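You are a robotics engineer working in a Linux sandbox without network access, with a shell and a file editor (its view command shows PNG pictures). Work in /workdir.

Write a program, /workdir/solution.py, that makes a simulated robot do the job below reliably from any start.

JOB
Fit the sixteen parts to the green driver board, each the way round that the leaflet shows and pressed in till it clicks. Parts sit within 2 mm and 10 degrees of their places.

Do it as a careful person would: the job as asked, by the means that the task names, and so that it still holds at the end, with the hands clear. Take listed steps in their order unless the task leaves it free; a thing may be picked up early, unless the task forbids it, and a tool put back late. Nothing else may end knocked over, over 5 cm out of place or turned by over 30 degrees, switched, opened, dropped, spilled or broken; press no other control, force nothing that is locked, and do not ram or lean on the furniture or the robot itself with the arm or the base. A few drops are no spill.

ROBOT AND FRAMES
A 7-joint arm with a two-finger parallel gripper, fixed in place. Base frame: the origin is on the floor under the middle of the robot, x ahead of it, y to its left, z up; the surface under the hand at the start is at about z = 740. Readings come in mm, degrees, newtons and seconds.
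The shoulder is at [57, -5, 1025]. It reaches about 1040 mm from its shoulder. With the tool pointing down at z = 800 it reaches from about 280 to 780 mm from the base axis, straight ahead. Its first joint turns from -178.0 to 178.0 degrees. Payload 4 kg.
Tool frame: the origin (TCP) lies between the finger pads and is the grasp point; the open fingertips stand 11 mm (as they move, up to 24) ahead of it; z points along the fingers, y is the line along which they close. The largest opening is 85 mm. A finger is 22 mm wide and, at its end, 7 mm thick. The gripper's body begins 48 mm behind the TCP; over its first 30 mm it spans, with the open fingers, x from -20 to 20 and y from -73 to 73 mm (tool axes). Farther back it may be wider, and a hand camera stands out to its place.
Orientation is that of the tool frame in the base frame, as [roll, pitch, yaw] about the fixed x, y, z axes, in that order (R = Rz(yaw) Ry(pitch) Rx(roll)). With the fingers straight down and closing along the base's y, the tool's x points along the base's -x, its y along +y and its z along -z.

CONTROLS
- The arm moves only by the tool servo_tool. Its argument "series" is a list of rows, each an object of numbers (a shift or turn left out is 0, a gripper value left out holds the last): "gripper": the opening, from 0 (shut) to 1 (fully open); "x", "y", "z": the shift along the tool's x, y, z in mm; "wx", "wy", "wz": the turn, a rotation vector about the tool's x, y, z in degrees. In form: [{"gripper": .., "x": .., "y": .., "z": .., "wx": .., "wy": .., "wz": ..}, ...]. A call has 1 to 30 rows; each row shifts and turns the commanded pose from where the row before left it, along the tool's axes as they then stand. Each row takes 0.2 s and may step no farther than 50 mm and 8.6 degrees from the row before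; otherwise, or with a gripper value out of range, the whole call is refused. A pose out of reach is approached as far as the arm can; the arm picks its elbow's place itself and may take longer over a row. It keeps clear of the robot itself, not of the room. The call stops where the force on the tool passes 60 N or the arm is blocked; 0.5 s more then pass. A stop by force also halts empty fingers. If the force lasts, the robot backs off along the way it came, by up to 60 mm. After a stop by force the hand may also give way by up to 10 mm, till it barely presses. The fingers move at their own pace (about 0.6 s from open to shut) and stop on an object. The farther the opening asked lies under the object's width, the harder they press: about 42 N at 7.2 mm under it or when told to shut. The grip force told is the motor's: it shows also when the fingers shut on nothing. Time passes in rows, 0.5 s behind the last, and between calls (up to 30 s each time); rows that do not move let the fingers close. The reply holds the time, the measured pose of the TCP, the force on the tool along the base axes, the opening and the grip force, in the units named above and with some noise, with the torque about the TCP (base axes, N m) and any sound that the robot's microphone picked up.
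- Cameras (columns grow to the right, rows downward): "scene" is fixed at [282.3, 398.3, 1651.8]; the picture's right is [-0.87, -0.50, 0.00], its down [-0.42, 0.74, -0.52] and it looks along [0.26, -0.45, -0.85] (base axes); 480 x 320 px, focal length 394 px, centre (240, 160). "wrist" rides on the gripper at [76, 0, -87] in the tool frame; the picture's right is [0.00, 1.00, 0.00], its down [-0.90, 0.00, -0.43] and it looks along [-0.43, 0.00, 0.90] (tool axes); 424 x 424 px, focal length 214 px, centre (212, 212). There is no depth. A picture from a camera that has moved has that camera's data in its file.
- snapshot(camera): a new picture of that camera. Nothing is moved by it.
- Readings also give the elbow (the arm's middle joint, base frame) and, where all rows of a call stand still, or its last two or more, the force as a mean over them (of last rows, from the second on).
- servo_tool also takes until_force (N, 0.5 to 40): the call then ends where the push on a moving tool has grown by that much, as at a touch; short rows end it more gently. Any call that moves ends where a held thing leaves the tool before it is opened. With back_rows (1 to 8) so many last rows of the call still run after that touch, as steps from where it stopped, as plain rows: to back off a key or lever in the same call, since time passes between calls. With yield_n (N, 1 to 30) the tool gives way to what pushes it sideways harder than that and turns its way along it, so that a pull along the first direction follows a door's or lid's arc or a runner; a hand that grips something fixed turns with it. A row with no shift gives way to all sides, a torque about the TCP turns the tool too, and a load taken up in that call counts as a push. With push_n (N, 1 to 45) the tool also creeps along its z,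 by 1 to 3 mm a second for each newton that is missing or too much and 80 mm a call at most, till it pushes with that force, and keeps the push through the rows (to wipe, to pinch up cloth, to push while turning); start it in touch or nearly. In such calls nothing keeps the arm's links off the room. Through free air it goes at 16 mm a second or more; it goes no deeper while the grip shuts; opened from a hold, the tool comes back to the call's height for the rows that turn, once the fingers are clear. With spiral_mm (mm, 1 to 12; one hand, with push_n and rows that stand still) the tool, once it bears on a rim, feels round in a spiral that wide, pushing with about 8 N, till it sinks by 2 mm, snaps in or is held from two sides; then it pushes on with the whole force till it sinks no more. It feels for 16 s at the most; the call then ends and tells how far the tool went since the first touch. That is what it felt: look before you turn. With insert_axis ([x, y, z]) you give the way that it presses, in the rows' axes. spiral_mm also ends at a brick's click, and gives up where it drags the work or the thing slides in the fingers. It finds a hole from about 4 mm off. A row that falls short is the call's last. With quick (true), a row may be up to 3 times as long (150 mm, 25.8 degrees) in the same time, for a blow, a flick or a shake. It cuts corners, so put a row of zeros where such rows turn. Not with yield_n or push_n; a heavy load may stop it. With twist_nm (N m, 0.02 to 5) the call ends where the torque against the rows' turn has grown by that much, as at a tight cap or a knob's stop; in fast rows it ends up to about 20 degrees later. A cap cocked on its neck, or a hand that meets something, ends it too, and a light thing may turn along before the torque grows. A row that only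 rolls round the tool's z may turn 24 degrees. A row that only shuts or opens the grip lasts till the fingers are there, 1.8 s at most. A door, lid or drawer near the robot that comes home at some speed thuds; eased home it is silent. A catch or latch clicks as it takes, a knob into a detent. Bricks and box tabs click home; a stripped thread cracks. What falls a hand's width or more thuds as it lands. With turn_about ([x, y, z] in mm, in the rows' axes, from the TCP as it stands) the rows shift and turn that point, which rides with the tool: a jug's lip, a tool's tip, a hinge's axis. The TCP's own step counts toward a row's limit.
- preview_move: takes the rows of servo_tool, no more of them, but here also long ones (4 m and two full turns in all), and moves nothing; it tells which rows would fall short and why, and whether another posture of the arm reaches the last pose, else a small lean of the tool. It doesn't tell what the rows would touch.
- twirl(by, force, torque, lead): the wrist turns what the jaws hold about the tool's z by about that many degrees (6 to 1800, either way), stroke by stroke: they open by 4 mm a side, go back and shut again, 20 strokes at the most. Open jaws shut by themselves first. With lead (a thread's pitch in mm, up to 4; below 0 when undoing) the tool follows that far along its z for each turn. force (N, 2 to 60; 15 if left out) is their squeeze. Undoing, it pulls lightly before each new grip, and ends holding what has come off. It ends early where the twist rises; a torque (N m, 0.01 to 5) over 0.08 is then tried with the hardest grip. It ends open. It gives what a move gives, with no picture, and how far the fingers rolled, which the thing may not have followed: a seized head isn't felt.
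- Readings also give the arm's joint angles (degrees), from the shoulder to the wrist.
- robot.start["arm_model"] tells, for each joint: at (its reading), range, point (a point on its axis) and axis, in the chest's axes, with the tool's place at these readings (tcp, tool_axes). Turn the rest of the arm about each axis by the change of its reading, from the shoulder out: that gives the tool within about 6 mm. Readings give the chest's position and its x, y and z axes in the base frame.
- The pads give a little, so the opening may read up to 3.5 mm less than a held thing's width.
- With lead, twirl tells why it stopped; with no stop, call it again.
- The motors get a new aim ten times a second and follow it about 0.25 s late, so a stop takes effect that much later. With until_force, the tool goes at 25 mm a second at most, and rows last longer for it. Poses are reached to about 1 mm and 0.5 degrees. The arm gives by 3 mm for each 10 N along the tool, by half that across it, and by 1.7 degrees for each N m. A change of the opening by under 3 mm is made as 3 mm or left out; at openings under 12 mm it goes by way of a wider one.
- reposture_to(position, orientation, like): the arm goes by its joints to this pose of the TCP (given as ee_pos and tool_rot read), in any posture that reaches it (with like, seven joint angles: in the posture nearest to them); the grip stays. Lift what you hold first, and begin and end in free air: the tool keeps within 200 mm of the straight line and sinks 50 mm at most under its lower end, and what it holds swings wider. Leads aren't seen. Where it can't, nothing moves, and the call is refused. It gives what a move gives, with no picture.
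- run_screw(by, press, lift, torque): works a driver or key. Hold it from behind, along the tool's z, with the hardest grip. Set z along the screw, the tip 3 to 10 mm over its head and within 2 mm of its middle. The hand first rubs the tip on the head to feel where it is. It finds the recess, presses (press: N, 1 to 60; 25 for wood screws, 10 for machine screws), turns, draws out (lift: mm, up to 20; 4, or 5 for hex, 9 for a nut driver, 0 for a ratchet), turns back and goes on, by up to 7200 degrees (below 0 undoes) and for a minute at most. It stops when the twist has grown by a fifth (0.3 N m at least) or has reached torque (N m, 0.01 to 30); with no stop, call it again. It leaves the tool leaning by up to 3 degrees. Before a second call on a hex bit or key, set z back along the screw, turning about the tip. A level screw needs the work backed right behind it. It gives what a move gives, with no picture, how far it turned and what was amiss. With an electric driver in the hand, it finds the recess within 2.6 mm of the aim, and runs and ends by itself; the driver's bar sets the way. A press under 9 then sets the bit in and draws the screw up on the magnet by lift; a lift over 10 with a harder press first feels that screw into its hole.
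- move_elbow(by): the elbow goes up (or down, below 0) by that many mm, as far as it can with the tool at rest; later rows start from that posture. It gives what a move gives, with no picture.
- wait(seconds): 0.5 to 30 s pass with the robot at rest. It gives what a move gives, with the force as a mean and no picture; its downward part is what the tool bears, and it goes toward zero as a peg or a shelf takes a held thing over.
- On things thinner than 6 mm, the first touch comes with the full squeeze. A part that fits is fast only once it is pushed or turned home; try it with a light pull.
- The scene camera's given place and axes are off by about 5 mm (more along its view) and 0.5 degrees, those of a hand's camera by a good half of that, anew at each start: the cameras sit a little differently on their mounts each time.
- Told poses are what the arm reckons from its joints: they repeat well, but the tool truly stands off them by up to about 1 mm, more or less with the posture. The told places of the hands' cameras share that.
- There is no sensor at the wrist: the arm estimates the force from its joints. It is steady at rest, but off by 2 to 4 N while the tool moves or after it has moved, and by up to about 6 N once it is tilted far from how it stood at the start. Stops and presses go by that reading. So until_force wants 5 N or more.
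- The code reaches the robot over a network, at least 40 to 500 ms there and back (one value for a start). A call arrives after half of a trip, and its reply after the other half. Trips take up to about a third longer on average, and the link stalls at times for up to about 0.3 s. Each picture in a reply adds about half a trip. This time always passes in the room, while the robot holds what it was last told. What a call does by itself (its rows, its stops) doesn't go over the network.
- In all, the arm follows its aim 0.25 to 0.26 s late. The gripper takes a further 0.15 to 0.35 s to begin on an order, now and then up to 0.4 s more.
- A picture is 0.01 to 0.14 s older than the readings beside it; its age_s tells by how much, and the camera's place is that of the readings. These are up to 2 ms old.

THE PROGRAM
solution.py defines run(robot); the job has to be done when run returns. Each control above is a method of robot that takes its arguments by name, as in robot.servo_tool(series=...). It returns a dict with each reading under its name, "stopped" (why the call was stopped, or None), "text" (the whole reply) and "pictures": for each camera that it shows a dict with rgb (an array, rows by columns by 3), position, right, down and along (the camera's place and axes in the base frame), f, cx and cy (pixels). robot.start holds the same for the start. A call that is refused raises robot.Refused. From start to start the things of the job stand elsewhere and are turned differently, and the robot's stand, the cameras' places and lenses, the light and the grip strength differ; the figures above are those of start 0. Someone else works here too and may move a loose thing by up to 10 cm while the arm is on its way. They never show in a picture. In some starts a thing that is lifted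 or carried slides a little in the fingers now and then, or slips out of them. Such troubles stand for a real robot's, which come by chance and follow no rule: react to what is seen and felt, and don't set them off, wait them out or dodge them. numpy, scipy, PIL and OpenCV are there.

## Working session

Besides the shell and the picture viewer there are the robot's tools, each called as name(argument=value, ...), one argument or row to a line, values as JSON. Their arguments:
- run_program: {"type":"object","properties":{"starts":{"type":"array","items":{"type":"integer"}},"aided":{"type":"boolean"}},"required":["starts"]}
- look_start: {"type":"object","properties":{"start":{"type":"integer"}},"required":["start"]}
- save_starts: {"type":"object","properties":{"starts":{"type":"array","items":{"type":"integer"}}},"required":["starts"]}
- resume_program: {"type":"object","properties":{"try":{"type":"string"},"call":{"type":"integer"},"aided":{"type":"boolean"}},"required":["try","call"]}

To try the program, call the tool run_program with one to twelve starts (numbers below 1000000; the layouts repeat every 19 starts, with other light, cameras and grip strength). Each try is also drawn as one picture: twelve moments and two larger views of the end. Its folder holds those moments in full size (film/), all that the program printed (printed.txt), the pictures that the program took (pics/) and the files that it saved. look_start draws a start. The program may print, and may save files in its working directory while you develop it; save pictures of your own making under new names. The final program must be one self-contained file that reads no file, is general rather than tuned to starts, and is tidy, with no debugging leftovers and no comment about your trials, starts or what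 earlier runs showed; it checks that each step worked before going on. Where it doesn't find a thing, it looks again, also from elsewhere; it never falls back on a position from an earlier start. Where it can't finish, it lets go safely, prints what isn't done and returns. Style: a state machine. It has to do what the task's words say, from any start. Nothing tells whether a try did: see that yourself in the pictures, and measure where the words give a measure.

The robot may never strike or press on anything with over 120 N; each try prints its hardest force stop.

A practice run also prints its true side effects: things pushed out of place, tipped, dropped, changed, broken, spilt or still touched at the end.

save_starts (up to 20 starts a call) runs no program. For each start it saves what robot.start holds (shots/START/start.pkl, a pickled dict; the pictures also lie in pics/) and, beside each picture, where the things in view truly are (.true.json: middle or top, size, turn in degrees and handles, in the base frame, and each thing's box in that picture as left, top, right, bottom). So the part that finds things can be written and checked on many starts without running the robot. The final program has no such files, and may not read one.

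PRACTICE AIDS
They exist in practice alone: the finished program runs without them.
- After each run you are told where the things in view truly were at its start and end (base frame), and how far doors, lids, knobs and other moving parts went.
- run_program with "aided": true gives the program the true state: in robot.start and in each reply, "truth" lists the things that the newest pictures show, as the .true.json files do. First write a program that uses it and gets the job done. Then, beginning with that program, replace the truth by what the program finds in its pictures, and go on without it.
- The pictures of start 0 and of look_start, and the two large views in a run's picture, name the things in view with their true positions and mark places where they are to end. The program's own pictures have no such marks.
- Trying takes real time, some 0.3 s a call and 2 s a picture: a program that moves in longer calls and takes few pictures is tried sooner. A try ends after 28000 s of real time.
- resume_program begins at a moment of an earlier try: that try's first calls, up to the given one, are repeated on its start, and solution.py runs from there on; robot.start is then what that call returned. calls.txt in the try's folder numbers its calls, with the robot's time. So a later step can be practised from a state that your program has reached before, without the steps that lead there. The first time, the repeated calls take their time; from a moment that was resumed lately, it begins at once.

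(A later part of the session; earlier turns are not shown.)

```bash
cd /workdir && cat src/a_head.py src/c_things.py && tail -c 3500 src/i_grasp.py
```

```text
import collections
import contextlib
import functools
import itertools
import math

import cv2
import numpy as np
from scipy import ndimage, optimize, spatial
from scipy.spatial.transform import Rotation

cv2.setNumThreads(1)


# --------------------------------------------------------------------------- geometry

X, Y, Z = np.eye(3)


def turn(vector):
    """Rotation matrix of a rotation vector in degrees."""
    return cv2.Rodrigues(np.radians(np.asarray(vector, float)))[0]


def turn_of(matrix):
    """Rotation vector, in degrees, of a rotation matrix."""
    return Rotation.from_matrix(matrix).as_rotvec(degrees=True)


def unit(vector):
    return vector / np.linalg.norm(vector)


def angle_between(a, b):
    return math.degrees(math.acos(np.clip(unit(a) @ unit(b), -1, 1)))


def swing(a, b):
    """The shortest rotation that takes direction a to direction b."""
    axis = np.cross(a, b)
    if np.linalg.norm(axis) < 1e-6:
        axis = np.cross(a, X if abs(unit(a)[0]) < 0.9 else Y)
    return turn(unit(axis) * angle_between(a, b))


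def skew(v):
    return np.array([[0, -v[2], v[1]], [v[2], 0, -v[0]], [-v[1], v[0], 0]])


class Pose:
    """A rigid frame: axes as the columns of R, origin t in mm."""

    def __init__(self, R=None, t=(0, 0, 0)):
        self.R = np.eye(3) if R is None else np.asarray(R, float)
        self.t = np.asarray(t, float)

    def __matmul__(self, other):
        if isinstance(other, Pose):
            return Pose(self.R @ other.R, self.R @ other.t + self.t)
        return np.asarray(other, float) @ self.R.T + self.t

    def inv(self):
        return Pose(self.R.T, -self.R.T @ self.t)

    def shifted(self, shift):
        return Pose(self.R, self.t + shift)

    def nudged(self, twist):
        """Shifted by twist[:3] and turned about its own origin by twist[3:] (radians, outer axes)."""
        return Pose(turn(np.degrees(twist[3:])) @ self.R, self.t + twist[:3])

    def angle_to(self, other):
        return math.degrees(math.acos(np.clip((np.sum(self.R * other.R) - 1) / 2, -1, 1)))


CORNERS = np.array(list(itertools.product((0, 1), repeat=3)), bool)


def corners(lo, hi):
    return np.where(CORNERS, np.asarray(hi, float)[..., None, :], np.asarray(lo, float)[..., None, :])


# --------------------------------------------------------------------------- the parts and the board
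#
# A part's origin lies at its pin tips, and its axes are those of the board when it is fitted as the leaflet shows.
# The board's x runs to the right and its y up in the leaflet's view from above; z = 0 is the top of the sockets.

def pair(make):
    return [solid for side in (1, -1) for solid in make(side)]


def header(length, row, reach, count):
    """The two pin rows under a module, along x."""
    return pair(lambda s: [Solid("black", length, (s * row - 1.27, s * row + 1.27), (6, 8.5)),
                           Solid("gold", reach, (s * row - 0.35, s * row + 0.35), (0, 10.6), pins=(count, 0.8))])


def fuse(colour):
    return [Solid(colour, 9.4, 1.75, (6.1, 17.6)), Solid(colour, 9.4, 2.4, (17.6, 19)),
            Solid("metal", 7.3, 0.35, (0, 6.1), pins=(2, 5.2))]


SHAPES = {kind: Shape(solids) for kind, solids in {
    "controller": [Solid("blue", 21.7, 9, (8.4, 10.1)), *header(18.65, 7.6, 16.7, 14),
                   Solid("metal", (-23.8, -14.4), 4, (10.1, 13.8)), Solid("black", 4.75, 4.75, (10.1, 11.2), "diamond"),
                   Solid("white", (8, 12.1), 1.85, (10.1, 12.1)), Solid("black", (15.15, 18.85), 2.75, (10.1, 11.3))],
    "chip": [Solid("black", 17.8, 6.9, (6, 10.2)), Solid("white", (-16.1, -10.9), 2.6, (9.8, 10.6), "round"),
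             Solid("metal", (-7.2, 14.2), 1.1, (9.8, 10.5), pins=(11, 1.3)),
             *pair(lambda s: [Solid("metal", 16.7, (s * 7.7, s * 8.1), (0, 6), pins=(14, 0.9)),
                              Solid("metal", 17.1, (s * 6.9, s * 8.1), (5.4, 8.6), pins=(14, 1.4))])],
    "capacitor": [Solid("navy", 7.8, 7.8, (6, 29.6), "round"), Solid("metal", 6.4, 6.4, (28, 29.8), "round"),
                  Solid("white", (-4.8, 8.1), 6.45, (6.1, 29.55), "round"), Solid("white", (3.8, 7.5), 2.8, (28, 29.9)),
                  Solid("metal", 4.1, 0.45, (0, 6), pins=(2, 0.7))],
    "power module": [Solid("maroon", 21.15, 10.15, (8.5, 10.35)), *header(18.65, 8.8, 16.8, 14),
                     Solid("metal", (-20.05, -12.05), 4, (10.35, 20), "round"), Solid("black", (-10.5, -1.3), 4.4, (10.35, 14.2)),
                     Solid("black", (1, 13.05), 5.8, (10.35, 17)), Solid("blue", (14.8, 19.6), 4.65, (10.35, 20.1))],
    "driver": [Solid("purple", 7.55, 10.05, (8.45, 10.25)), Solid("gold", 4.7, (-0.45, 9.35), (10.25, 20.6)),
               Solid("white", 2.1, (-8.8, -4.6), (10.25, 12.1), "round"),
               *pair(lambda s: [Solid("black", (s * 5.1, s * 7.55), 9.9, (6, 8.45)),
                                Solid("gold", (s * 5.9, s * 6.65), 8.3, (0, 10.6), pins=(8, 0.9))])],
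    "plug": [Solid("green", 7.8, (-7.35, 5.3), (6.1, 19.7)), Solid("green", 6.8, 3.8, (0, 6.1)),
             Solid("black", 6.8, (-7.6, -7.3), (9, 15.9), pins=(3, 3.6)),
             *[Solid("metal", (x - 1.5, x + 1.5), (-3, 0), (18.7, 20.1), "round") for x in (-5, 0, 5)]],
    "relay": [Solid("orange", 14.2, 6.25, (9.2, 31.7)), Solid("black", 14.2, 6.25, (6.2, 9.2)),
              *pair(lambda s: [Solid("metal", 11, (s * 3.65, s * 4.15), (0, 6.2), pins=(4, 2.6))])],
    "yellow fuse": fuse("yellow"),
    "red fuse": fuse("red"),
}.items()}


def twins(kind):
    """The turns of a part after which it looks and fits the same."""
    return [np.eye(3), turn(180 * Z)] if kind in ("relay", "yellow fuse", "red fuse") else [np.eye(3)]


@functools.cache
def weight_middle(kind):
    solids = SHAPES[kind].solids
    volumes = [np.prod(s.hi - s.lo) * (1 if s.form == "box" and not s.pins else 0.6) for s in solids]
    return np.average([(s.lo + s.hi) / 2 for s in solids], 0, volumes)


def socket_shape(colour, x, y, bar=0.0):
    """An open box of these half sizes, with a bar between its two grooves."""
    solids = [Solid("gold", x - 2.4, y - 2.4, (-6.9, -6.4))]
    for outer, inner, top in ((0, 1.25, 0), (1.25, 2.4, -0.6)):
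        solids += pair(lambda s: [Solid(colour, x - outer, (s * (y - outer), s * (y - inner)), (-6.9, top)),
                                  Solid(colour, (s * (x - outer), s * (x - inner)), y - inner, (-6.9, top))])
    if bar:
        solids.append(Solid(colour, *((x - 2.4, bar) if x > y else (bar, y - 2.4)), (-6.9, 0)))
    return Shape(solids)


class Socket:
    """A place on the board for one kind of part."""

    def __init__(self, kind, x, y, shape):
        self.kind, self.shape = kind, shape
        self.mouth, self.home = Pose(t=(x, y, 0)), Pose(t=(x, y, -6))


SQUARE = np.array([(1, 1, 0), (-1, 1, 0), (-1, -1, 0), (1, -1, 0)])
BOARD_SHAPE = Shape([Solid("grey", (-124, 126), 80, (-24, -13)), Solid("green", (-107, 109), 70, (-13, -7))])
BOARD_UNDERSIDE = np.vstack([*np.linspace((1, 0, -22) + SQUARE * (125, 80, 0), (1, 0, -22) + np.roll(SQUARE, 1, 0) * (125, 80, 0), 200),
                             *[(1, 0, -24) + corner * (113, 68, 0) + SQUARE * 7 for corner in SQUARE]])
COLUMNS = (-89, -49, -9, 31)
SOCKETS = [
    Socket("controller", -81, 44, socket_shape("black", 21.75, 11.05, 5.65)),
    Socket("chip", -25, 44, socket_shape("black", 20.4, 11.1, 5.65)),
    Socket("capacitor", 85, 46, socket_shape("black", 7, 3.5)),
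    Socket("power module", 33, 44, socket_shape("black", 21.8, 12.45, 6.95)),
    *[Socket("driver", x, -10, socket_shape("black", 9.9, 12.95, 4.45)) for x in COLUMNS],
    *[Socket("plug", x, -54, socket_shape("green", 9.85, 6.8)) for x in COLUMNS],
    Socket("yellow fuse", 95, 14, socket_shape("yellow", 10.2, 3.7)),
    Socket("red fuse", 67, 14, socket_shape("red", 10.2, 3.7)),
    *[Socket("relay", 81, y, socket_shape("black", 13.75, 7.3, 1.95)) for y in (-18, -54)],
]
] + share * stroke, np.full(live.sum(), gap), obstacles, 0, lift=25) / len(shares)
    return costs.min(), Pose(axes[costs.argmin()], origins[costs.argmin()])


def dragging(part, board, ground, obstacles, doubt):
    """How a fingertip on a part can slide it to more open ground: (cost, tool pose, opening, level shift) or None."""
    points, middle = part.pose @ lattice(part.shape.solids, 1.5), part.pose @ weight_middle(part.kind)
    top = max(points[np.linalg.norm((points - middle)[:, :2], axis=1) < 4], key=lambda point: point[2])
    core, heading = middle + (points[::7] - middle) * (0.7, 0.7, 1), math.degrees(math.atan2(board.R[1, 0], board.R[0, 0]))
    ring, strokes = np.array([turn(bearing * Z) @ X * radius for bearing in range(0, 360, 20) for radius in (14, 22, 30)]), []
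    for bearing, length in itertools.product(heading + np.arange(0, 360, 15), (18, 32, 50, 72)):
        shift = turn(bearing * Z) @ X * length
        place, path = middle + shift, core + np.linspace(0, 1, length // 3)[1:, None, None] * shift
        if obstacles.exact.clearance(path).min() > -2 and ground.is_open(place + ring * 1.5).all():
            crowding = np.clip(obstacles.exact.under(place + ring) - obstacles.exact.under(path[-1]).min(), 0, 12).mean()
            strokes.append((crowding + max(np.linalg.norm(place[:2]) - 650, 0) / 40 + length / 60 + doubt * RANDOM.random() / 3, shift))
    for cost, shift in sorted(strokes, key=lambda stroke: stroke[0])[:20]:
        options = [(*poking(top, obstacles, pointing_down(heading), gap, shift), gap, shift) for gap in (0, 28, 44, 60, 76)]
        if np.isfinite((best := min(options, key=lambda option: option[0]))[0]):
            return best
    return None


def viewpoint(place, obstacles, start, earlier, distance):
    """A tool pose from which the camera sees a place from a new side, at least this far off and not far from start."""
    leans = [0 * Z] + [leaning(angle, bearing_of(place)) for angle in (15, 30, 42)]
    turns = np.array([pointing_down(yaw, lean) for lean in leans for yaw in np.arange(0, 360, 30) + RANDOM.uniform(0, 30)] + [start.R])
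    lines = np.array([CAMERA_IN_TOOL.R @ unit(np.array([u, v, 1])) for u in (0, -0.45, 0.45) for v in (-0.15, -0.4, -0.62)])
    axes, rays = np.repeat(turns, len(lines), 0), (turns @ lines.T).transpose(0, 2, 1).reshape(-1, 3)
    axes, rays = axes[rays[:, 2] < -0.62], rays[rays[:, 2] < -0.62]
    points = np.vstack(hand_points(OPEN, 0, True))
    lowest = ((points - CAMERA_IN_TOOL.t) @ axes[:, 2].T).min(0)
    lengths = np.maximum((max(BOARD_TOP + 22, place[2] + 25) - lowest - place[2]) / -rays[:, 2], distance)
    axes, rays, lengths = np.tile(axes, (2, 1, 1)), np.tile(rays, (2, 1)), np.r_[lengths, lengths + 25]
    origins = place - rays * lengths[:, None] - axes @ CAMERA_IN_TOOL.t
    costs = lengths / 50 + 0.4 * awkwardness(axes, origins + 15 * Z) + np.linalg.norm(origins - start.t, axis=1) / 400
    costs += np.arccos(np.clip((np.einsum("nij,ij->n", axes, start.R) - 1) / 2, -1, 1)) / 3
    costs += 4 * (obstacles.exact.clearance(place - rays[:, None] * np.arange(20, 110, 3)[:, None]) < 6)
    for view in earlier:
        costs += 3 * np.exp(-(np.degrees(np.arccos(np.clip(rays @ unit(place - view.camera.t), -1, 1))) / 40) ** 2)
    for best in np.argsort(costs)[:np.isfinite(costs).sum()]:
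        pose = Pose(axes[best], origins[best])
        if obstacles.coarse.clearance(pose @ np.vstack(hand_points(OPEN, 0))) > 12:
            return pose
    return None
```

```bash
cd /workdir; cat dev/x_base.py; cat dev/lib.py; nproc; free -g
```

```text
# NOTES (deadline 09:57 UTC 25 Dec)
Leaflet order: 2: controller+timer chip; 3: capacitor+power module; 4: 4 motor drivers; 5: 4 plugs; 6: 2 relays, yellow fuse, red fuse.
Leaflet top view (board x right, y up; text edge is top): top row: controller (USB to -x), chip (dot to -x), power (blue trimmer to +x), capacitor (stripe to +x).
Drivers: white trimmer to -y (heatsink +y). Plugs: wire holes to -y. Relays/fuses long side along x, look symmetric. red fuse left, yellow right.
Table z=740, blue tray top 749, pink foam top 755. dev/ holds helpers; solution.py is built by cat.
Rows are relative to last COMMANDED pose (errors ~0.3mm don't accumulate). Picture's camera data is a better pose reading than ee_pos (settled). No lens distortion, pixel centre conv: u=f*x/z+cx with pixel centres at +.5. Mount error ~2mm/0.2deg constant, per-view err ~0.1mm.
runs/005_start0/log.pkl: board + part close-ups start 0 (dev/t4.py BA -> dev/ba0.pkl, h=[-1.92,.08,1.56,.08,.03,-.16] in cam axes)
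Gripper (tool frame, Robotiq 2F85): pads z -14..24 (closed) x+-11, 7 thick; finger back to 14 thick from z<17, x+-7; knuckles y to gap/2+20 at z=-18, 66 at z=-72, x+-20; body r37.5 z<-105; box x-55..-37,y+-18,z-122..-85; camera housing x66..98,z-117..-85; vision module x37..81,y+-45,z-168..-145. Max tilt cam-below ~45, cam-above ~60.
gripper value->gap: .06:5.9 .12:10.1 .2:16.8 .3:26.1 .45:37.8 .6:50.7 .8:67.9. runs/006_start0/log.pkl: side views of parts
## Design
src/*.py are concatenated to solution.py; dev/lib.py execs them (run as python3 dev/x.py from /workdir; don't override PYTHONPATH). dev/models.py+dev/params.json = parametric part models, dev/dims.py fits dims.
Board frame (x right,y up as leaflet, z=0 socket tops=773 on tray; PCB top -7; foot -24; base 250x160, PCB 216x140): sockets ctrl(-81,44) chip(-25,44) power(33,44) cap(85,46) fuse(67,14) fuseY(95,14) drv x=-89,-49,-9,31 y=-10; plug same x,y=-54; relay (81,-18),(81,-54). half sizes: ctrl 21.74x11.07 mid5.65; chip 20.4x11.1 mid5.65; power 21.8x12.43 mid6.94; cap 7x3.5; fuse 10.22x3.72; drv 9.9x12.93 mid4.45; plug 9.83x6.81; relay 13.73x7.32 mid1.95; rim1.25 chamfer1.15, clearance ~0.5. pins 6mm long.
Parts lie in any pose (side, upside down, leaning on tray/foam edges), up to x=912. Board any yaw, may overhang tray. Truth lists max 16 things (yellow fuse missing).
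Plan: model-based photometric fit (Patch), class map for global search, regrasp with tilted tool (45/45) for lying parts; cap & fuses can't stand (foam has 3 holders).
IK posture() in src/g_arm.py matches robot to 2deg; reposture_to(like=) works (20deg/s, settles). Servo line lags ~2-3mm at reply when arm is stretched. Keep prints SHORT in runs (tool output echoes them); write logs to files. ~3 min real per 75 pictures.
Tray 700x300 with 2 pink pads fixed; glare can whiten parts. Dataset runs (dev/e5.py, load(dir) in dev/lib.py): runs/007_*, 008_*, 009_*.
027 ran WITHOUT trace (pure src). A full run takes ~75 min real (4 parallel), ~2300 s sim. Relay/fuse print is on both sides (symmetric, verified).
028: 6 parallel = 47 min (simulator-limited, cpu ~100s each). 4/6; fails: start 3 plug false-fitted 4mm high, start 12 chip + red fuse
def resume_job(robot,d,call,sock):
    "a job as it stood after this call of an earlier try"
    E,S=pickle.load(open('/workdir/runs/%s/ev.pkl'%d,'rb'));st=S[max(k for k in S if k!='ground' and k<=call)]
    spy=Spy(robot);job=Job(spy);job.arm.mount=Pose(*st['mount']);job.socket=SOCKETS[sock];job.twin=np.eye(3)
    job.board=Pose(*[e for e in E if e[0]=='board' and e[1][-1]<=call][-1][2]);job.fitted={SOCKETS[i]:Pose(*p) for i,p in st['fitted'].items()}
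    g=Ground.__new__(Ground);g.tray,g.leaflet,g.open,g.relief=Pose(*st['tray']),Pose(*st['leaflet']),S['ground'][0],Relief(S['ground'][1].astype('f4'));job.ground=g
    hs=[e for e in E if e[0]=='hand' and e[1]<=call]
    if hs: job.hold=job.gripped=Pose(*hs[-1][4])
    return job
def tru(job,kind=None):
    T=job.arm.reply.get('truth') or [];m=job.arm.measured()@job.hold@SHAPES[job.socket.kind].middle
    t=min(T,key=lambda x:np.linalg.norm(np.array(x['centre'])-m));b=[x for x in T if x['name']=='driver board']
    return t,b and b[0]
def off(job): return (job.board@job.socket.mouth).inv()@(job.arm.measured()@job.hold)
import glob,os,pickle,json,sys,time
os.environ.setdefault('OPENBLAS_NUM_THREADS','1')
for _f in sorted(glob.glob('/workdir/src/*.py')): exec(compile(open(_f).read(),_f,'exec'))
def overlay(view,shape,pose,half=36,scale=4,col=(255,255,0),rot=False):
    uv,_=view.project(pose@shape.middle);l,t=(uv-half).astype(int)
    pad=cv2.copyMakeBorder(view.rgb,200,200,200,200,0);l=int(np.clip(l,-190,540));t=int(np.clip(t,-190,540))
    im=cv2.resize((255*(pad[t+200:t+200+2*half,l+200:l+200+2*half]/255.)**.8).astype('u1'),None,fx=scale,fy=scale,interpolation=cv2.INTER_CUBIC)
    class V:pass
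    v=Lens(view.camera,view.f*scale,(1,1));v.centre=(view.centre-(l,t))*scale
    lab,_=shape.draw(v,pose,(0,0,im.shape[1],im.shape[0]))
    rnd=np.array([s.form=='round' for s in shape.solids]+[False])[lab//FACES]&(lab%FACES>1);lab=np.where(rnd,lab//FACES*FACES+2,lab)
    pins=np.array([bool(s.pins) for s in shape.solids]+[False])[lab//FACES];lab=np.where(pins,lab//FACES*FACES,lab)
    e=(lab!=np.roll(lab,1,0))|(lab!=np.roll(lab,1,1));im[e]=(im[e]*.5+np.array(col)*.5).astype('u1')
    return im[::-1,::-1] if rot else im
def sheet(ims,n,name,size=None):
    if size: ims=[cv2.resize(i,(size,size),interpolation=cv2.INTER_AREA) if i.shape[:2]!=(size,size) else i for i in ims]
    ims=list(ims)+[ims[0]*0]*(-len(ims)%n)
    cv2.imwrite(f'/workdir/pics/{name}.png',np.vstack([np.hstack(ims[i:i+n]) for i in range(0,len(ims),n)])[...,::-1])
def text(im,s,y=12):
    im=np.ascontiguousarray(im);cv2.putText(im,s,(2,y),0,.42,(0,0,0),3);cv2.putText(im,s,(2,y),0,.42,(255,255,255),1);return im
np.set_printoptions(precision=2,suppress=True,linewidth=170)
def load(d):
    D=pickle.load(open(d+'/log.pkl','rb'))
    for l in D['log']:
        if l['pic']['rgb'].ndim<3: l['pic']['rgb']=cv2.imdecode(l['pic']['rgb'],1)
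    return D
def mosaic(views,z,x0=380,x1=1000,y0=-560,y1=700,s=1.2):
    yy,xx=np.meshgrid(np.arange(y1,y0,-1/s),np.arange(x1,x0,-1/s));W=np.dstack([xx,yy,xx*0+z]);best=xx*0;out=np.zeros((*xx.shape,3),'u1')
    for v in views:
        uv,d=v.project(W);u,w=(uv-.5).astype('f4').transpose(2,0,1)
        ok=cv2.remap((~grow(np.isfinite(v.fingers),6)).astype('u1'),u,w,0)>0;sc=ok/np.linalg.norm(W-v.camera.t,axis=-1)
        m=sc>best;out[m]=cv2.remap(v.rgb,u,w,cv2.INTER_CUBIC)[m];best=np.maximum(best,sc)
    return out
DATA={int(d.split('start')[1]):d for d in glob.glob('/workdir/runs/00[789]_start*')}
KIND={'controller module':'controller','pulse timer chip':'chip','power module':'power module','capacitor':'capacitor','motor driver':'driver','terminal plug':'plug','relay':'relay','red fuse':'red fuse','yellow fuse':'yellow fuse'}
def pmap(f,xs):
    import multiprocessing as mp
    with mp.get_context('fork').Pool(2) as p: return p.map(f,xs,1)
def pk(p): return (p.R,p.t)
def outline(view,bodies,scale=2,im=None,col=(255,255,0)):
    if im is None: im=cv2.resize((255*(view.rgb/255.)**.8).astype('u1'),None,fx=scale,fy=scale,interpolation=cv2.INTER_CUBIC)
    v=Lens(view.camera,view.f*scale,im.shape[1::-1]);v.centre=view.centre*scale
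    for sh,p in bodies:
        w=sh.window(v,p,2)
        if w is None: continue
        m=(sh.draw(v,p,w)[0]>=0).astype('u1');e=m>cv2.erode(m,np.ones((3,3),'u1'));c=im[w[1]:w[3],w[0]:w[2]];c[e]=(c[e]*.4+np.array(col)*.6).astype('u1')
    return im
def calib(s,_c={}):
    if not _c:_c.update(pickle.load(open('/workdir/dev/cal2.pkl','rb')))
    return [Pose(*p) for p in _c[s]]
def world(s):
    D=load(DATA[s]);b,m=calib(s);vs=[View(l['pic'],l['gap'],m) for l in D['log'] if l['tag']=='survey'];T=find_tray(vs);G=Ground(vs,T,find_leaflet(vs,T))
    socks=[(k.shape,b@k.mouth) for k in SOCKETS];rel=G.relief.with_bodies([(BOARD_SHAPE,b)]+socks);close={}
    for l in D['log']:
        if isinstance(l['tag'],tuple): close.setdefault(l['tag'],[]).append(View(l['pic'],l['gap'],m))
    return D,b,vs,G,socks,rel,close
def instances(kind):
    M={}
    for o in pickle.load(open('/workdir/dev/inst.pkl','rb')):
        if o['k']==kind:
            m=M.setdefault(o['s'],calib(o['s'])[1]);yield o,[View({**p,'rgb':cv2.imdecode(p['rgb'],1)},g,m) for p,g in o['views']],Pose(*o['pose'])
class Run:
    "a traced run: views by call number, estimates, truth"
    def __init__(s,d):
        s.d='/workdir/runs/'+d;s.EV,s.S=pickle.load(open(s.d+'/ev.pkl','rb'));s.V={e[1]:e for e in s.EV if e[0]=='view'};s.mounts={}
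        s.F=dict(zip([int(l.split()[0]) for l in open(s.d+'/calls.txt') if l.strip().endswith('snapshot')],sorted(glob.glob(s.d+'/pics/*_wrist.png'),key=lambda f:int(f.split('/')[-1].split('_')[0]))[1:]))
        C=sorted(s.F);F={};off=0;keys=sorted(s.V)
        for i,n in enumerate(keys):
            off=min(range(off,off+4),key=lambda o:sum(k-o not in s.F or k-o+1 in s.F for k in keys[i:i+6])+3*(n-o not in s.F));F[n]=s.F.get(n-off)
        if len(s.V[keys[0]])>5:
            fs=sorted(glob.glob(s.d+'/pics/*_wrist.json'),key=lambda f:int(f.split('/')[-1].split('_')[0]));K=collections.defaultdict(list)
            for f in fs: K[tuple(json.load(open(f))['position'])].append(f)
            F={n:min(K[tuple(s.V[n][5])] or ['/0_x.json'],key=lambda f:abs(int(f.split('/')[-1].split('_')[0])-n*1.03))[:-4]+'png' for n in keys}
        s.F=F
    def view(s,n):
        j=json.load(open(s.F[n][:-3]+'json'));j=j.get('camera',j);j['rgb']=cv2.imread(s.F[n])[...,::-1].copy()
        e=s.V[n];m=s.mounts.setdefault(e[3][1].tobytes(),Pose(*e[3]));v=View(j,e[2],m);v.n=n;return v
    def get(s,tag,n): return [e for e in s.EV if e[0]==tag and (e[1]==n or isinstance(e[1],list) and e[1][-1]==n)]
    def truth(s,n,name): return [t for t in s.V[n][4] or [] if KIND.get(t['name'],t['name'])==name]
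    def state(s,n): return s.S[max(k for k in s.S if k!='ground' and k<=n)]
    def ground(s,n):
        st=s.state(n);g=Ground.__new__(Ground);g.tray,g.leaflet=Pose(*st['tray']),Pose(*st['leaflet']);g.open=s.S['ground'][0];g.relief=Relief(s.S['ground'][1].astype('f4'));return g,Pose(*st['board']),st
def oddsim(e,mat):
    o=e.odds(e.levels[MATERIALS.index(mat)]);return np.dstack([np.clip(-o*110,0,255),np.clip(o*110,0,255),0*o]).astype('u1')
2
               total        used        free      shared  buff/cache   available
Mem:               3           0           2           0           0           3
Swap:              0           0           0
```

```bash
cd /workdir && grep -n "def setting_down" -A32 src/i_grasp.py; cat src/e_board.py
```

```text
202:def setting_down(tool, points, spots, width, obstacles):
203-    """A tool pose, turned only about the vertical, that sets a held part with these points down on one of the spots."""
204-    lowest = (np.vstack([points, hand_points(width, WIDE, True)[0]]) @ tool.R[2]).min()
205-    axes = np.array([turn(yaw * Z) @ tool.R for _ in spots for yaw in range(0, 360, 15)])
206-    origins = np.repeat(spots, 24, 0) - (axes @ points.mean(0)) * (1, 1, 0) - lowest * Z
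207-    costs = handling(axes, origins + Z, np.full(len(axes), width), obstacles, WIDE) + np.repeat(np.linspace(0, 1, len(spots)), 24)
208-    best = (costs - np.einsum("nij,ij->n", axes, tool.R) / 4).argmin()
209-    return Pose(axes[best], origins[best])
210-
211-
212-def poking(point, obstacles, near, gap=0, stroke=0 * Z):
213-    """The cost and the pose, near these axes, with which the shut fingertips or one open one bear on a point and go along a stroke."""
214-    leans = [0 * Z] + [leaning(angle, bearing_of(point) + side) for angle in (10, 20, 30, 42) for side in (0, 45, -45, 90, -90)]
215-    axes = np.array([pointing_down(yaw_and_lean(near)[0] + yaw, lean) for lean in leans for yaw in range(0, 360, 15)])
216-    middle, half = ((0, gap / 2 + 3.5), (11, 3.5)) if gap else (0, (11, 7))
217-    lowest = np.c_[middle + np.clip(axes[:, 2, :2] * -10, -1, 1) * half, np.full(len(axes), pad_tip(gap))]
218-    origins = point - np.einsum("nij,nj->ni", axes, lowest)
219-    costs = gap / 50 + 12 * (1 + axes[:, 2, 2]) - np.einsum("nij,ij->n", axes, near) / 4
220-    shares = np.linspace(0, 1, 1 + math.ceil(np.linalg.norm(stroke) / 10))
221-    for share in shares:
222-        live = np.isfinite(costs)
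223-        costs[live] += handling(axes[live], origins[live] + share * stroke, np.full(live.sum(), gap), obstacles, 0, lift=25) / len(shares)
224-    return costs.min(), Pose(axes[costs.argmin()], origins[costs.argmin()])
225-
226-
227-def dragging(part, board, ground, obstacles, doubt):
228-    """How a fingertip on a part can slide it to more open ground: (cost, tool pose, opening, level shift) or None."""
229-    points, middle = part.pose @ lattice(part.shape.solids, 1.5), part.pose @ weight_middle(part.kind)
230-    top = max(points[np.linalg.norm((points - middle)[:, :2], axis=1) < 4], key=lambda point: point[2])
231-    core, heading = middle + (points[::7] - middle) * (0.7, 0.7, 1), math.degrees(math.atan2(board.R[1, 0], board.R[0, 0]))
232-    ring, strokes = np.array([turn(bearing * Z) @ X * radius for bearing in range(0, 360, 20) for radius in (14, 22, 30)]), []
233-    for bearing, length in itertools.product(heading + np.arange(0, 360, 15), (18, 32, 50, 72)):
234-        shift = turn(bearing * Z) @ X * length
# --------------------------------------------------------------------------- finding the board

TABLE, TRAY, FOAM, BOARD_TOP = 740.0, 749.0, 755.0, 773.0
BOARD_MISFIT, BOARD_WEIGHT = 0.5, 3.0
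CELL = 4.0
FIELD = np.stack(np.meshgrid(np.arange(240, 1040, CELL), np.arange(-680, 800, CELL), indexing="ij"), -1)


def tones(rgb):
    """Log brightness and the two log colour ratios (red and blue against green)."""
    logs = np.log(np.asarray(rgb, "f4") + 14)
    return np.stack([logs.mean(-1), logs[..., 0] - logs[..., 1], logs[..., 2] - logs[..., 1]], -1)


def sample(image, uv):
    return cv2.remap(image, (uv - 0.5).astype("f4"), None, cv2.INTER_LINEAR)


def from_above(views, z, test):
    """For each cell of the field at height z, the share of the views in which its colour passes the test."""
    votes = weights = 1e-3
    for view in views:
        uv, depth = view.project(np.dstack([FIELD, np.full(FIELD.shape[:2], z)]))
        clear = (~grow(np.isfinite(view.fingers), 6)).astype("f4")
        weight = sample(clear, uv) * (depth > 50) * (200 / np.maximum(depth, 50)) ** 2
        votes = votes + weight * sample(test(tones(blur(view.rgb, 1))).astype("f4"), uv)
        weights = weights + weight
    return (votes / (weights + 0.02)).astype("f4")


def best_match(image, boxes, yaws, reach):
    """Where a pattern of weighted rectangles (weight, x, y, half x, half y) fits the field best: place, yaw, score."""
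    steps = np.arange(-(reach // CELL), reach // CELL + 1) * CELL
    grid = np.stack(np.meshgrid(steps, steps, indexing="ij"), -1)
    best = (None, None, -math.inf)
    for yaw in yaws:
        local, pattern = grid @ turn(yaw * Z)[:2, :2], 0
        for weight, *box in boxes:
            pattern = pattern + weight * np.clip((box[2:] - np.abs(local - box[:2])) / CELL + 0.5, 0, 1).prod(-1)
        scores = cv2.filter2D(image, -1, pattern.astype("f4"), borderType=cv2.BORDER_CONSTANT) / np.maximum(pattern, 0).sum()
        cell = np.unravel_index(scores.argmax(), scores.shape)
        if scores[cell] > best[2]:
            best = (FIELD[cell], yaw, scores[cell])
    return best


def is_green(tone):
    return (tone[..., 1] < -0.15) & (tone[..., 2] < -0.1)


def spot_board(views):
    """The rough pose of the board, from its green with the sockets as holes in it; None if it is not in the views."""
    green = from_above(views, BOARD_TOP - 5, is_green)
    boxes = [(2, 0, 0, 108, 70), (-1, 0, 0, 122, 84)]
    boxes += [(-3, *s.mouth.t[:2], *s.shape.hi[:2]) for s in SOCKETS if s.kind != "plug"]
    _, yaw, _ = best_match(green, boxes, range(0, 360, 6), 150)
    place, yaw, score = best_match(green, boxes, yaw + np.arange(-4, 5), 150)
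    return Pose(turn(yaw * Z), (*place, BOARD_TOP)) if score > 0.3 else None


def sockets_in_view(view, board):
    """The sockets whose middles the view shows, the nearest first."""
    uv, depth = view.project(board @ np.array([s.mouth.t for s in SOCKETS]))
    inside = ((uv > 0) & (uv < view.size)).all(1) & (depth < 300)
    return [SOCKETS[i] for i in np.argsort(depth) if inside[i] and view.fingers[int(uv[i, 1]), int(uv[i, 0])] > depth[i]]


def outline_equations(view, board, socket, fitted, others, reach=14):
    """Normal equations of a socket's twist from where its outline matches a hole in the green, within reach pixels."""
    pose = board @ socket.mouth
    bodies = [(socket.shape, pose)] + ([(SHAPES[socket.kind], board @ fitted[socket])] if socket in fitted else [])
    window = socket.shape.window(view, pose, 2 * reach)
    if window is None or socket.kind == "plug":
        return None
    crop = np.s_[window[1]:window[3], window[0]:window[2]]
    body = np.any([shape.draw(view, at, window)[0] >= 0 for shape, at in bodies], 0)
    clear = ~grow(np.isfinite(view.nearest(others, window)), 3)
    if (body & clear).sum() < 0.6 * body.sum() or not body.any():
        return None
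    holes = np.where(is_green(tones(blur(view.rgb[crop], 0.8))), -1, 1) * clear
    pattern = 2.0 * body - grow(body, 4)
    scores = cv2.matchTemplate(np.pad(holes, reach).astype("f4"), pattern.astype("f4"), cv2.TM_CCORR)
    scores = blur(scores, 1.2)
    offset = np.array(np.unravel_index(scores.argmax(), scores.shape))[::-1] - reach
    uv, depth = view.project(pose.t)
    xy = (uv - view.centre) / view.f
    slopes = np.hstack([(view.camera.R[:, :2] - np.outer(view.camera.R[:, 2], xy)).T * view.f / depth, np.zeros((2, 3))])
    return slopes, offset


def fit_board(views, board, softs, fitted={}, others=(), calibrate=False, limit=10):
    """Refines the board's pose and, if asked, the camera's mount. Gives the pose, the mount and the mean misfit.

    Each entry of softs is one step: a blur for a fit of the sockets' faces, or None for a match of their outlines.
    fitted maps a socket to the pose of its part on the board, and others are the shapes and poses of things in the way.
    """
    mount, misfits = views[0].mount, [1.0]
    for soft in softs:
        prior = np.diag([0.05] * 3 + [300.0] * 3 + ([0.05] * 3 + [1e4] * 3) * calibrate)
        bodies = [(SHAPES[s.kind], board @ pose) for s, pose in fitted.items()] + list(others)
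        matrix, vector, misfits, rows, offsets = prior.copy(), np.zeros(len(prior)), [1.0], [], []
        for view in views:
            sockets = sorted(sockets_in_view(view, board), key=lambda s: s in fitted)
            for socket in sockets[:limit] if soft else sockets:
                pose = board @ socket.mouth
                chain = lever(board.t, pose.t)
                if calibrate:
                    chain = np.hstack([chain, -lever(view.camera.t, pose.t) @ np.kron(np.eye(2), view.told.R)])
                if soft is None:
                    if match := outline_equations(view, board, socket, fitted, others):
                        rows.append(match[0] @ chain)
                        offsets.append(match[1])
                elif patch := patch_of(view, socket.shape, pose, bodies, soft, stiffness=2 + 4 * soft ** 2):
                    a, b = patch.equations()
                    matrix += chain.T @ a @ chain
                    vector += chain.T @ b
                    misfits.append(patch.misfit)
            if calibrate and soft and view in views[:5]:
                pads = patch_of(view, pad_shape(view.gap), view.tool, [(link_shape(view.gap), view.tool)], soft, stiffness=2 + 4 * soft ** 2, fingers=False)
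                chain = np.hstack([np.zeros((6, 6)), -lever(view.camera.t, view.tool.t) @ np.kron(np.eye(2), view.told.R)])
                a, b = pads.equations()
                matrix += chain.T @ a @ chain
                vector += chain.T @ b
        step = np.linalg.solve(matrix, vector)
        for scale in (8, 4, 2, 1.5, 1.5) if rows else ():
            weights = 1 / (1 + ((offsets - np.array(rows) @ step) ** 2).sum(1) / scale ** 2)
            step = np.linalg.solve(prior + np.einsum("n,nij,nik->jk", weights, rows, rows), np.einsum("n,nij,ni->j", weights, rows, offsets))
        board = board.nudged(step[:6])
        if calibrate:
            mount = mount.nudged(step[6:])
            for view in views:
                view.remount(mount)
    return board, mount, float(np.median(misfits))


def adjust_board(views, board, socket, fitted, others):
    """The board's pose, which is known but for a little, as the views show it around a socket. Also gives the sockets' misfits."""
    known, mouth = board, board @ socket.mouth
    prior = information(mouth, known.t, (1.2, 1.2, 0.4), (0.2, 0.2, 0.5))
    for soft in (2.2, 1.5, 1, 0.7, 0.7):
        bodies = [(SHAPES[s.kind], board @ pose) for s, pose in fitted.items()] + list(others)
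        terms, misfits = [], []
        for view in views:
            for near in sorted(sockets_in_view(view, board), key=lambda s: np.linalg.norm(s.mouth.t - socket.mouth.t) + 60 * (s in fitted))[:9]:
                pose = board @ near.mouth
                if patch := patch_of(view, near.shape, pose, bodies, soft, stiffness=2 + 4 * soft ** 2):
                    (a, b), chain = patch.equations(wary=True), lever(board.t, pose.t)
                    terms.append((chain.T @ a @ chain, chain.T @ b, 0.3 if near in fitted else 1))
                    misfits.append(patch.misfit)
        weights = np.array([trust for _, _, trust in terms])
        for _ in range(3):
            step = np.linalg.solve(prior + sum(w * a for w, (a, _, _) in zip(weights, terms)),
                                   prior @ twist_to(board, known) + sum(w * b for w, (_, b, _) in zip(weights, terms)))
            weights = [trust / (1 + (b - a @ step) @ np.linalg.solve(a + 1e-3 * prior, b - a @ step) / 6) for a, b, trust in terms]
        board = board.nudged(step)
    return board, misfits


def looks_empty(views, board, socket, fitted):
    """Whether the bare socket explains the views much better than its part does."""
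    others, mouth = [(SHAPES[s.kind], board @ pose) for s, pose in fitted.items() if s is not socket], board @ socket.mouth
    ratios = []
    for view in views:
        bare = patch_of(view, socket.shape, mouth, others, 0.9, stiffness=5)
        part = patch_of(view, SHAPES[socket.kind], board @ fitted[socket], others + [(socket.shape, mouth)], 0.9, stiffness=5)
        if bare and part and bare.shown > 0.7 * bare.cover.sum() and part.shown > 0.5 * part.cover.sum():
            ratios.append(bare.misfit / part.misfit)
    return bool(ratios) and np.median(ratios) < 0.42


def slid(board, seen, point):
    """The board's pose, moved only in its own plane to agree with a seen pose at this point."""
    change = Pose(t=-point) @ board.inv() @ seen @ Pose(t=point)
    return board @ Pose(turn(turn_of(change.R) * Z / 2), point + change.t * (1, 1, 0)) @ Pose(t=-point)


def pressed(board, point, force, relief):
    """The pose into which the board tips, where it juts out over the tray, while a force bears on this point of it."""
    bottom, points = BOARD_SHAPE.lo[2], board @ BOARD_UNDERSIDE
    floor = relief.under(points) + relief.clearance(points) - (BOARD_UNDERSIDE[:, 2] - bottom)
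    load = board @ (point * force / (force + BOARD_WEIGHT))
    plane = optimize.linprog([*load[:2], 1], -np.c_[points[:, :2], np.ones(len(points))], -floor, bounds=(None, None)).x
    normal, foot = unit(np.array([*-plane[:2], 1])), board @ (0, 0, bottom)
    if angle_between(normal, board.R[:, 2]) < 1.5:
        return board
    return Pose(swing(board.R[:, 2], normal) @ board.R, (*foot[:2], plane @ (*foot[:2], 1))) @ Pose(t=(0, 0, -bottom))
```

```bash
cd /workdir && cat dev/s3.py; echo ------; cat dev/ins.py; echo ------; cat dev/seg.sh; echo -----; grep -n "" runs/028_start12/x.txt | sed -n '/#1090/,+40p' | cut -c1-200 | head -60; ls runs | tail -15; df -h . | tail -1
```

```text
exec(open('dev/lib.py').read())
# re-plans the picks of a run with the present planner
def one(dd):
    R=Run(dd[5:]);out=[];seen=set()
    for e in R.EV:
        if e[0]!='pick' or (len(sys.argv)>1 and not any(a in e[2] for a in sys.argv[1:])): continue
        n=e[1][-1];G,B,st=R.ground(n);kind=e[2];pose=Pose(*e[3]);s=[s for i,s in enumerate(SOCKETS) if s.kind==kind and i not in st['fitted']][0]
        bodies=[(k.shape,B@k.mouth) for k in SOCKETS]+[(SHAPES[SOCKETS[i].kind],B@Pose(*p)) for i,p in st['fitted'].items()]
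        rel=G.relief.with_bodies([(BOARD_SHAPE,B)]+bodies);ob=Obstacles(rel);pose=pose.shifted(-np.clip(rel.clearance(pose@SHAPES[kind].tips),-2,2)*Z)
        pl=Plan(s,B,ob);c=pl.first_grasp(pose,ob,0)
        if not c: out.append('%s %d None'%(kind[:4],n));continue
        g=c[1];cs=g@np.array([[11,0,pad_tip(c[2])],[-11,0,pad_tip(c[2])]]);q=cs[np.abs(cs[:,1]).argmin()];ent=pl.entry(g.inv(),c[2],ob)[0]
        out.append('%s %d c%.1f w%.0f t%d e%.1f '%(kind[:4],n,c[0],c[2],angle_between((pose@g).R[:,2],-Z),ent)+('y%.1f z%.1f'%(q[1]*np.sign(pose.R[2,1]),q[2]) if 'fuse' in kind else 'z%.1f'%cs[:,2].min()))
    return dd[-2:]+' '+' | '.join(out)
print('\n'.join(pmap(one,sorted(glob.glob('runs/028*')))))
------
import re,glob,sys,collections
import numpy as np
rows=collections.defaultdict(list)
for f in sorted(sum((glob.glob(f'runs/{r}_start*/x.txt') for r in sys.argv[1:]),[])):
    cur=None
    for l in open(f):
        m=re.match(r"#\d+ t\d+ INSPECT \('([a-z ]+)'",l)
        if m: kind=m[1]
        m=re.search(r"grasp .* w([\d.]+) .*tilt(\S+)",l)
        if m: g=f'w{float(m[1]):.0f}t{m[2]}'
        if re.match(r'#\d+ t\d+ INSERT',l): cur=[f.split('/')[1][-2:].lstrip('t')+l.split()[0],g];rows[kind].append(cur)
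        m=re.search(r'bear (\d+) .*depth (\S+)/(\S+)',l)
        if m and m[1] in('8','15','24','31'): cur.append(m[3]+('*' if 'snap' in l else ''))
        elif m and 'snap' in l: cur.append('*'+m[1])
        m=re.search(r'bear (6|22) height (\S+)',l)
        if m: cur.append(('h'+m[2] if m[1]=='6' else '')+('P*' if 'snap' in l else ''))
for k,r in rows.items():
    bad=[x for x in r if not any('*' in y and 'P' not in y for y in x)]
    good=[x for x in r if x not in bad]
    print(k,len(r),'gripped clicks',len(good),'at stage',collections.Counter(len(x)-2 for x in good),'d8 %.1f'%np.mean([float(x[2].rstrip('*')) for x in good if x[2][0]!='*'] or [0]),'pre %s'%np.round(np.percentile([float(x[-2]) for x in good if len(x)>3 and '*' not in x[-2]] or [0],[0,50,100]),1))
    for x in bad: print('    ',' '.join(x))
------
#!/bin/bash
# seg.sh run_start from to  (call numbers)
awk -v a=$2 -v b=$3 '/^#/{n=substr($1,2)+0} n>=a&&n<=b' /workdir/runs/$1/x.txt | sed 's/  */ /g; s/\[ /[/g; s/ \]/]/g' | cut -c1-${4:-150}
-----
025_start1
026_start11
026_start3
026_start8
026_start9
027_start0
027_start1
027_start2
027_start9
028_start12
028_start14
028_start15
028_start17
028_start3
028_start5
/dev/vda        252G  4.6G   77G   6% /
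```

```bash
cd /workdir && dev/seg.sh 028_start12 1040 1140 170 | head -90; tail -3 runs/028_start12/x.txt; sed -n 1085,1125p runs/028_start12/calls.txt
```

```text
#1047 t1621 WEIGH 
 #1049 hand [2.6 -0.5 -1.2] [2. 1.3 -1.9] gap 19.2
#1049 t1621 CARRY 
 #1053 hand [1. -0.3 1.2] [1.9 0.3 -2.2] gap 19.2
 local [0.1 0.1 0.1] [-0. 0.2 -0.1] n9 mis0.14
 offset [1. -3.1 28.6] [-0.7 -0.1 0.5]
#1053 t1630 ALIGN 
 #1055 hand [1.2 -0.4 1.4] [2.1 0.3 -2.4] gap 19.2
 local [-0.1 -0. -0.] [0.1 0.2 -0.1] n9 mis0.12
 offset [0.1 0.2 3.9] [0.2 0. -0.1]
#1056 t1634 INSERT 
 #1058 bear 5 [-0.1 -0.1] depth -0.4/-2.2 [-0.4 0.1 -0.1] F [2.6 0.6 4.7] g19.2 
 #1059 bear 8 [-0.4 0.7] depth 0.6/-1.3 [-0.2 0.3 -0.1] F [1.9 0.9 8.6] g19.2 
 #1060 bear 15 [-0.2 0.9] depth 0.8/-1.1 [-0.5 0.4 -0.1] F [1.4 1.3 15.7] g19.2 
 #1061 bear 24 [0.1 2.6] depth 1.9/0.0 [-0.5 0.3 -0.3] F [1.8 -0. 23.5] g19.2 
 #1062 bear 31 [1.8 7.9] depth 5.9/4.1 [0.1 -0.1 0.1] F [0.1 -8.1 30.6] g13.4 
 #1063 bear 3 [0.7 -2.] depth 8.9/7.1 [-0.7 0.2 -0.1] F [2.4 -0.6 2.5] g0.0 stopped in row 5: the held thing left th
#1063 t1651 LOST 
#1064 t1653 SEEK ('red fuse', 13)
 spotted [('red fu', [508, 25, 768])]
#1075 t1661 CHOOSE 
#1075 t1661 INSPECT ('red fuse', 13)
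 study red fuse 2 [507.7 23.7 768.4] tilt88 sup381 mis0.58 lead0.35 so1.00
 study red fuse 3 [507.8 23.7 768.3] tilt88 sup307 mis0.44 lead1.00 so0.99
 study red fuse 4 [507.9 23.7 768.2] tilt88 sup254 mis0.47 lead1.00 so0.93
 study red fuse 5 [507.9 23.7 768.2] tilt88 sup339 mis0.41 lead1.00 so0.94
 cannot [473.3 -36.1 805.6] +0 [41. 62.5 81.8 112.9 113.2 -72.4 -110.6] -> [533.5 73.1 811.5] -29 row 6, 7, 8, 9, 10, 11, 12, 13, 14 (row 6: joint 7 at its end (1 is at t
 study red fuse 6 [507.9 23.6 768.1] tilt87 sup297 mis0.39 lead1.00 so0.95
#1097 t1696 PICK 
 grasp None
 rough None
#1097 t1696 DRAG 
#1097 t1696 INSPECT ('red fuse', 13)
 #1105 repos [596.2 23. 901.2] F [-0.7 -1.8 -0.1] gap 84.8 
 study red fuse 2 [508. 23.7 768.] tilt88 sup419 mis0.28 lead0.93 so1.00
 study red fuse 3 [508. 23.6 768.] tilt88 sup304 mis0.28 lead1.00 so0.85
 study red fuse 4 [508. 23.7 768.1] tilt88 sup298 mis0.25 lead1.00 so0.88
#1118 t1736 PICK 
 grasp None
 rough None
#1118 t1736 DRAG 
#1118 t1736 INSPECT ('red fuse', 13)
 #1125 repos [577.9 -16.3 902.4] F [-0.3 2.6 0.5] gap 84.8 
 study red fuse 2 [508. 23.9 768.3] tilt88 sup112 mis0.29 lead0.47 so0.84
 study red fuse 3 [508. 23.9 768.5] tilt87 sup208 mis0.27 lead1.00 so0.89
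#1137 t1773 PICK 
 grasp None
 rough None
#1137 t1773 DRAG 
#1137 t1773 INSPECT ('red fuse', 13)
 study red fuse 2 [508. 23.8 768.6] tilt85 sup281 mis0.26 lead0.31 so0.92
 study red fuse 3 [508. 23.7 768.6] tilt85 sup274 mis0.29 lead1.00 so0.95
 study red fuse 4 [507.9 23.7 768.4] tilt87 sup245 mis0.29 lead1.00 so0.96
 study red fuse 5 [507.9 23.7 768.4] tilt87 sup232 mis0.32 lead1.00 so0.93
 study red fuse 6 [507.9 23.7 768.4] tilt87 sup259 mis0.29 lead1.00 so0.94
#1919 t2916 CHOOSE 
#1919 t2916 REVIEW 
#1919 t2916 LEAVE 
1085 1676.9 s snapshot
1086 1677.9 s preview_move
1087 1682.2 s servo_tool
1088 1682.3 s snapshot
1089 1682.5 s snapshot
1090 1683.7 s preview_move
1091 1687.5 s servo_tool
1092 1687.6 s snapshot
1093 1687.8 s snapshot
1094 1689.2 s preview_move
1095 1689.3 s preview_move
1096 1696.5 s servo_tool
1097 1696.6 s snapshot
1098 1699.0 s preview_move
1099 1699.8 s servo_tool
1100 1706.8 s servo_tool
1101 1708.7 s servo_tool
1102 1709.9 s servo_tool
1103 1710.7 s servo_tool
1104 1711.9 s servo_tool
1105 1721.5 s reposture_to
1106 1721.6 s preview_move
1107 1723.5 s servo_tool
1108 1723.6 s snapshot
1109 1723.8 s preview_move
1110 1725.6 s servo_tool
1111 1725.7 s snapshot
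1112 1726.5 s preview_move
1113 1731.8 s servo_tool
1114 1731.9 s snapshot
1115 1732.8 s preview_move
1116 1733.6 s servo_tool
1117 1736.4 s servo_tool
1118 1736.5 s snapshot
1119 1738.4 s preview_move
1120 1745.0 s servo_tool
1121 1747.3 s servo_tool
1122 1748.5 s servo_tool
1123 1749.4 s servo_tool
1124 1750.2 s servo_tool
1125 1757.1 s reposture_to
```

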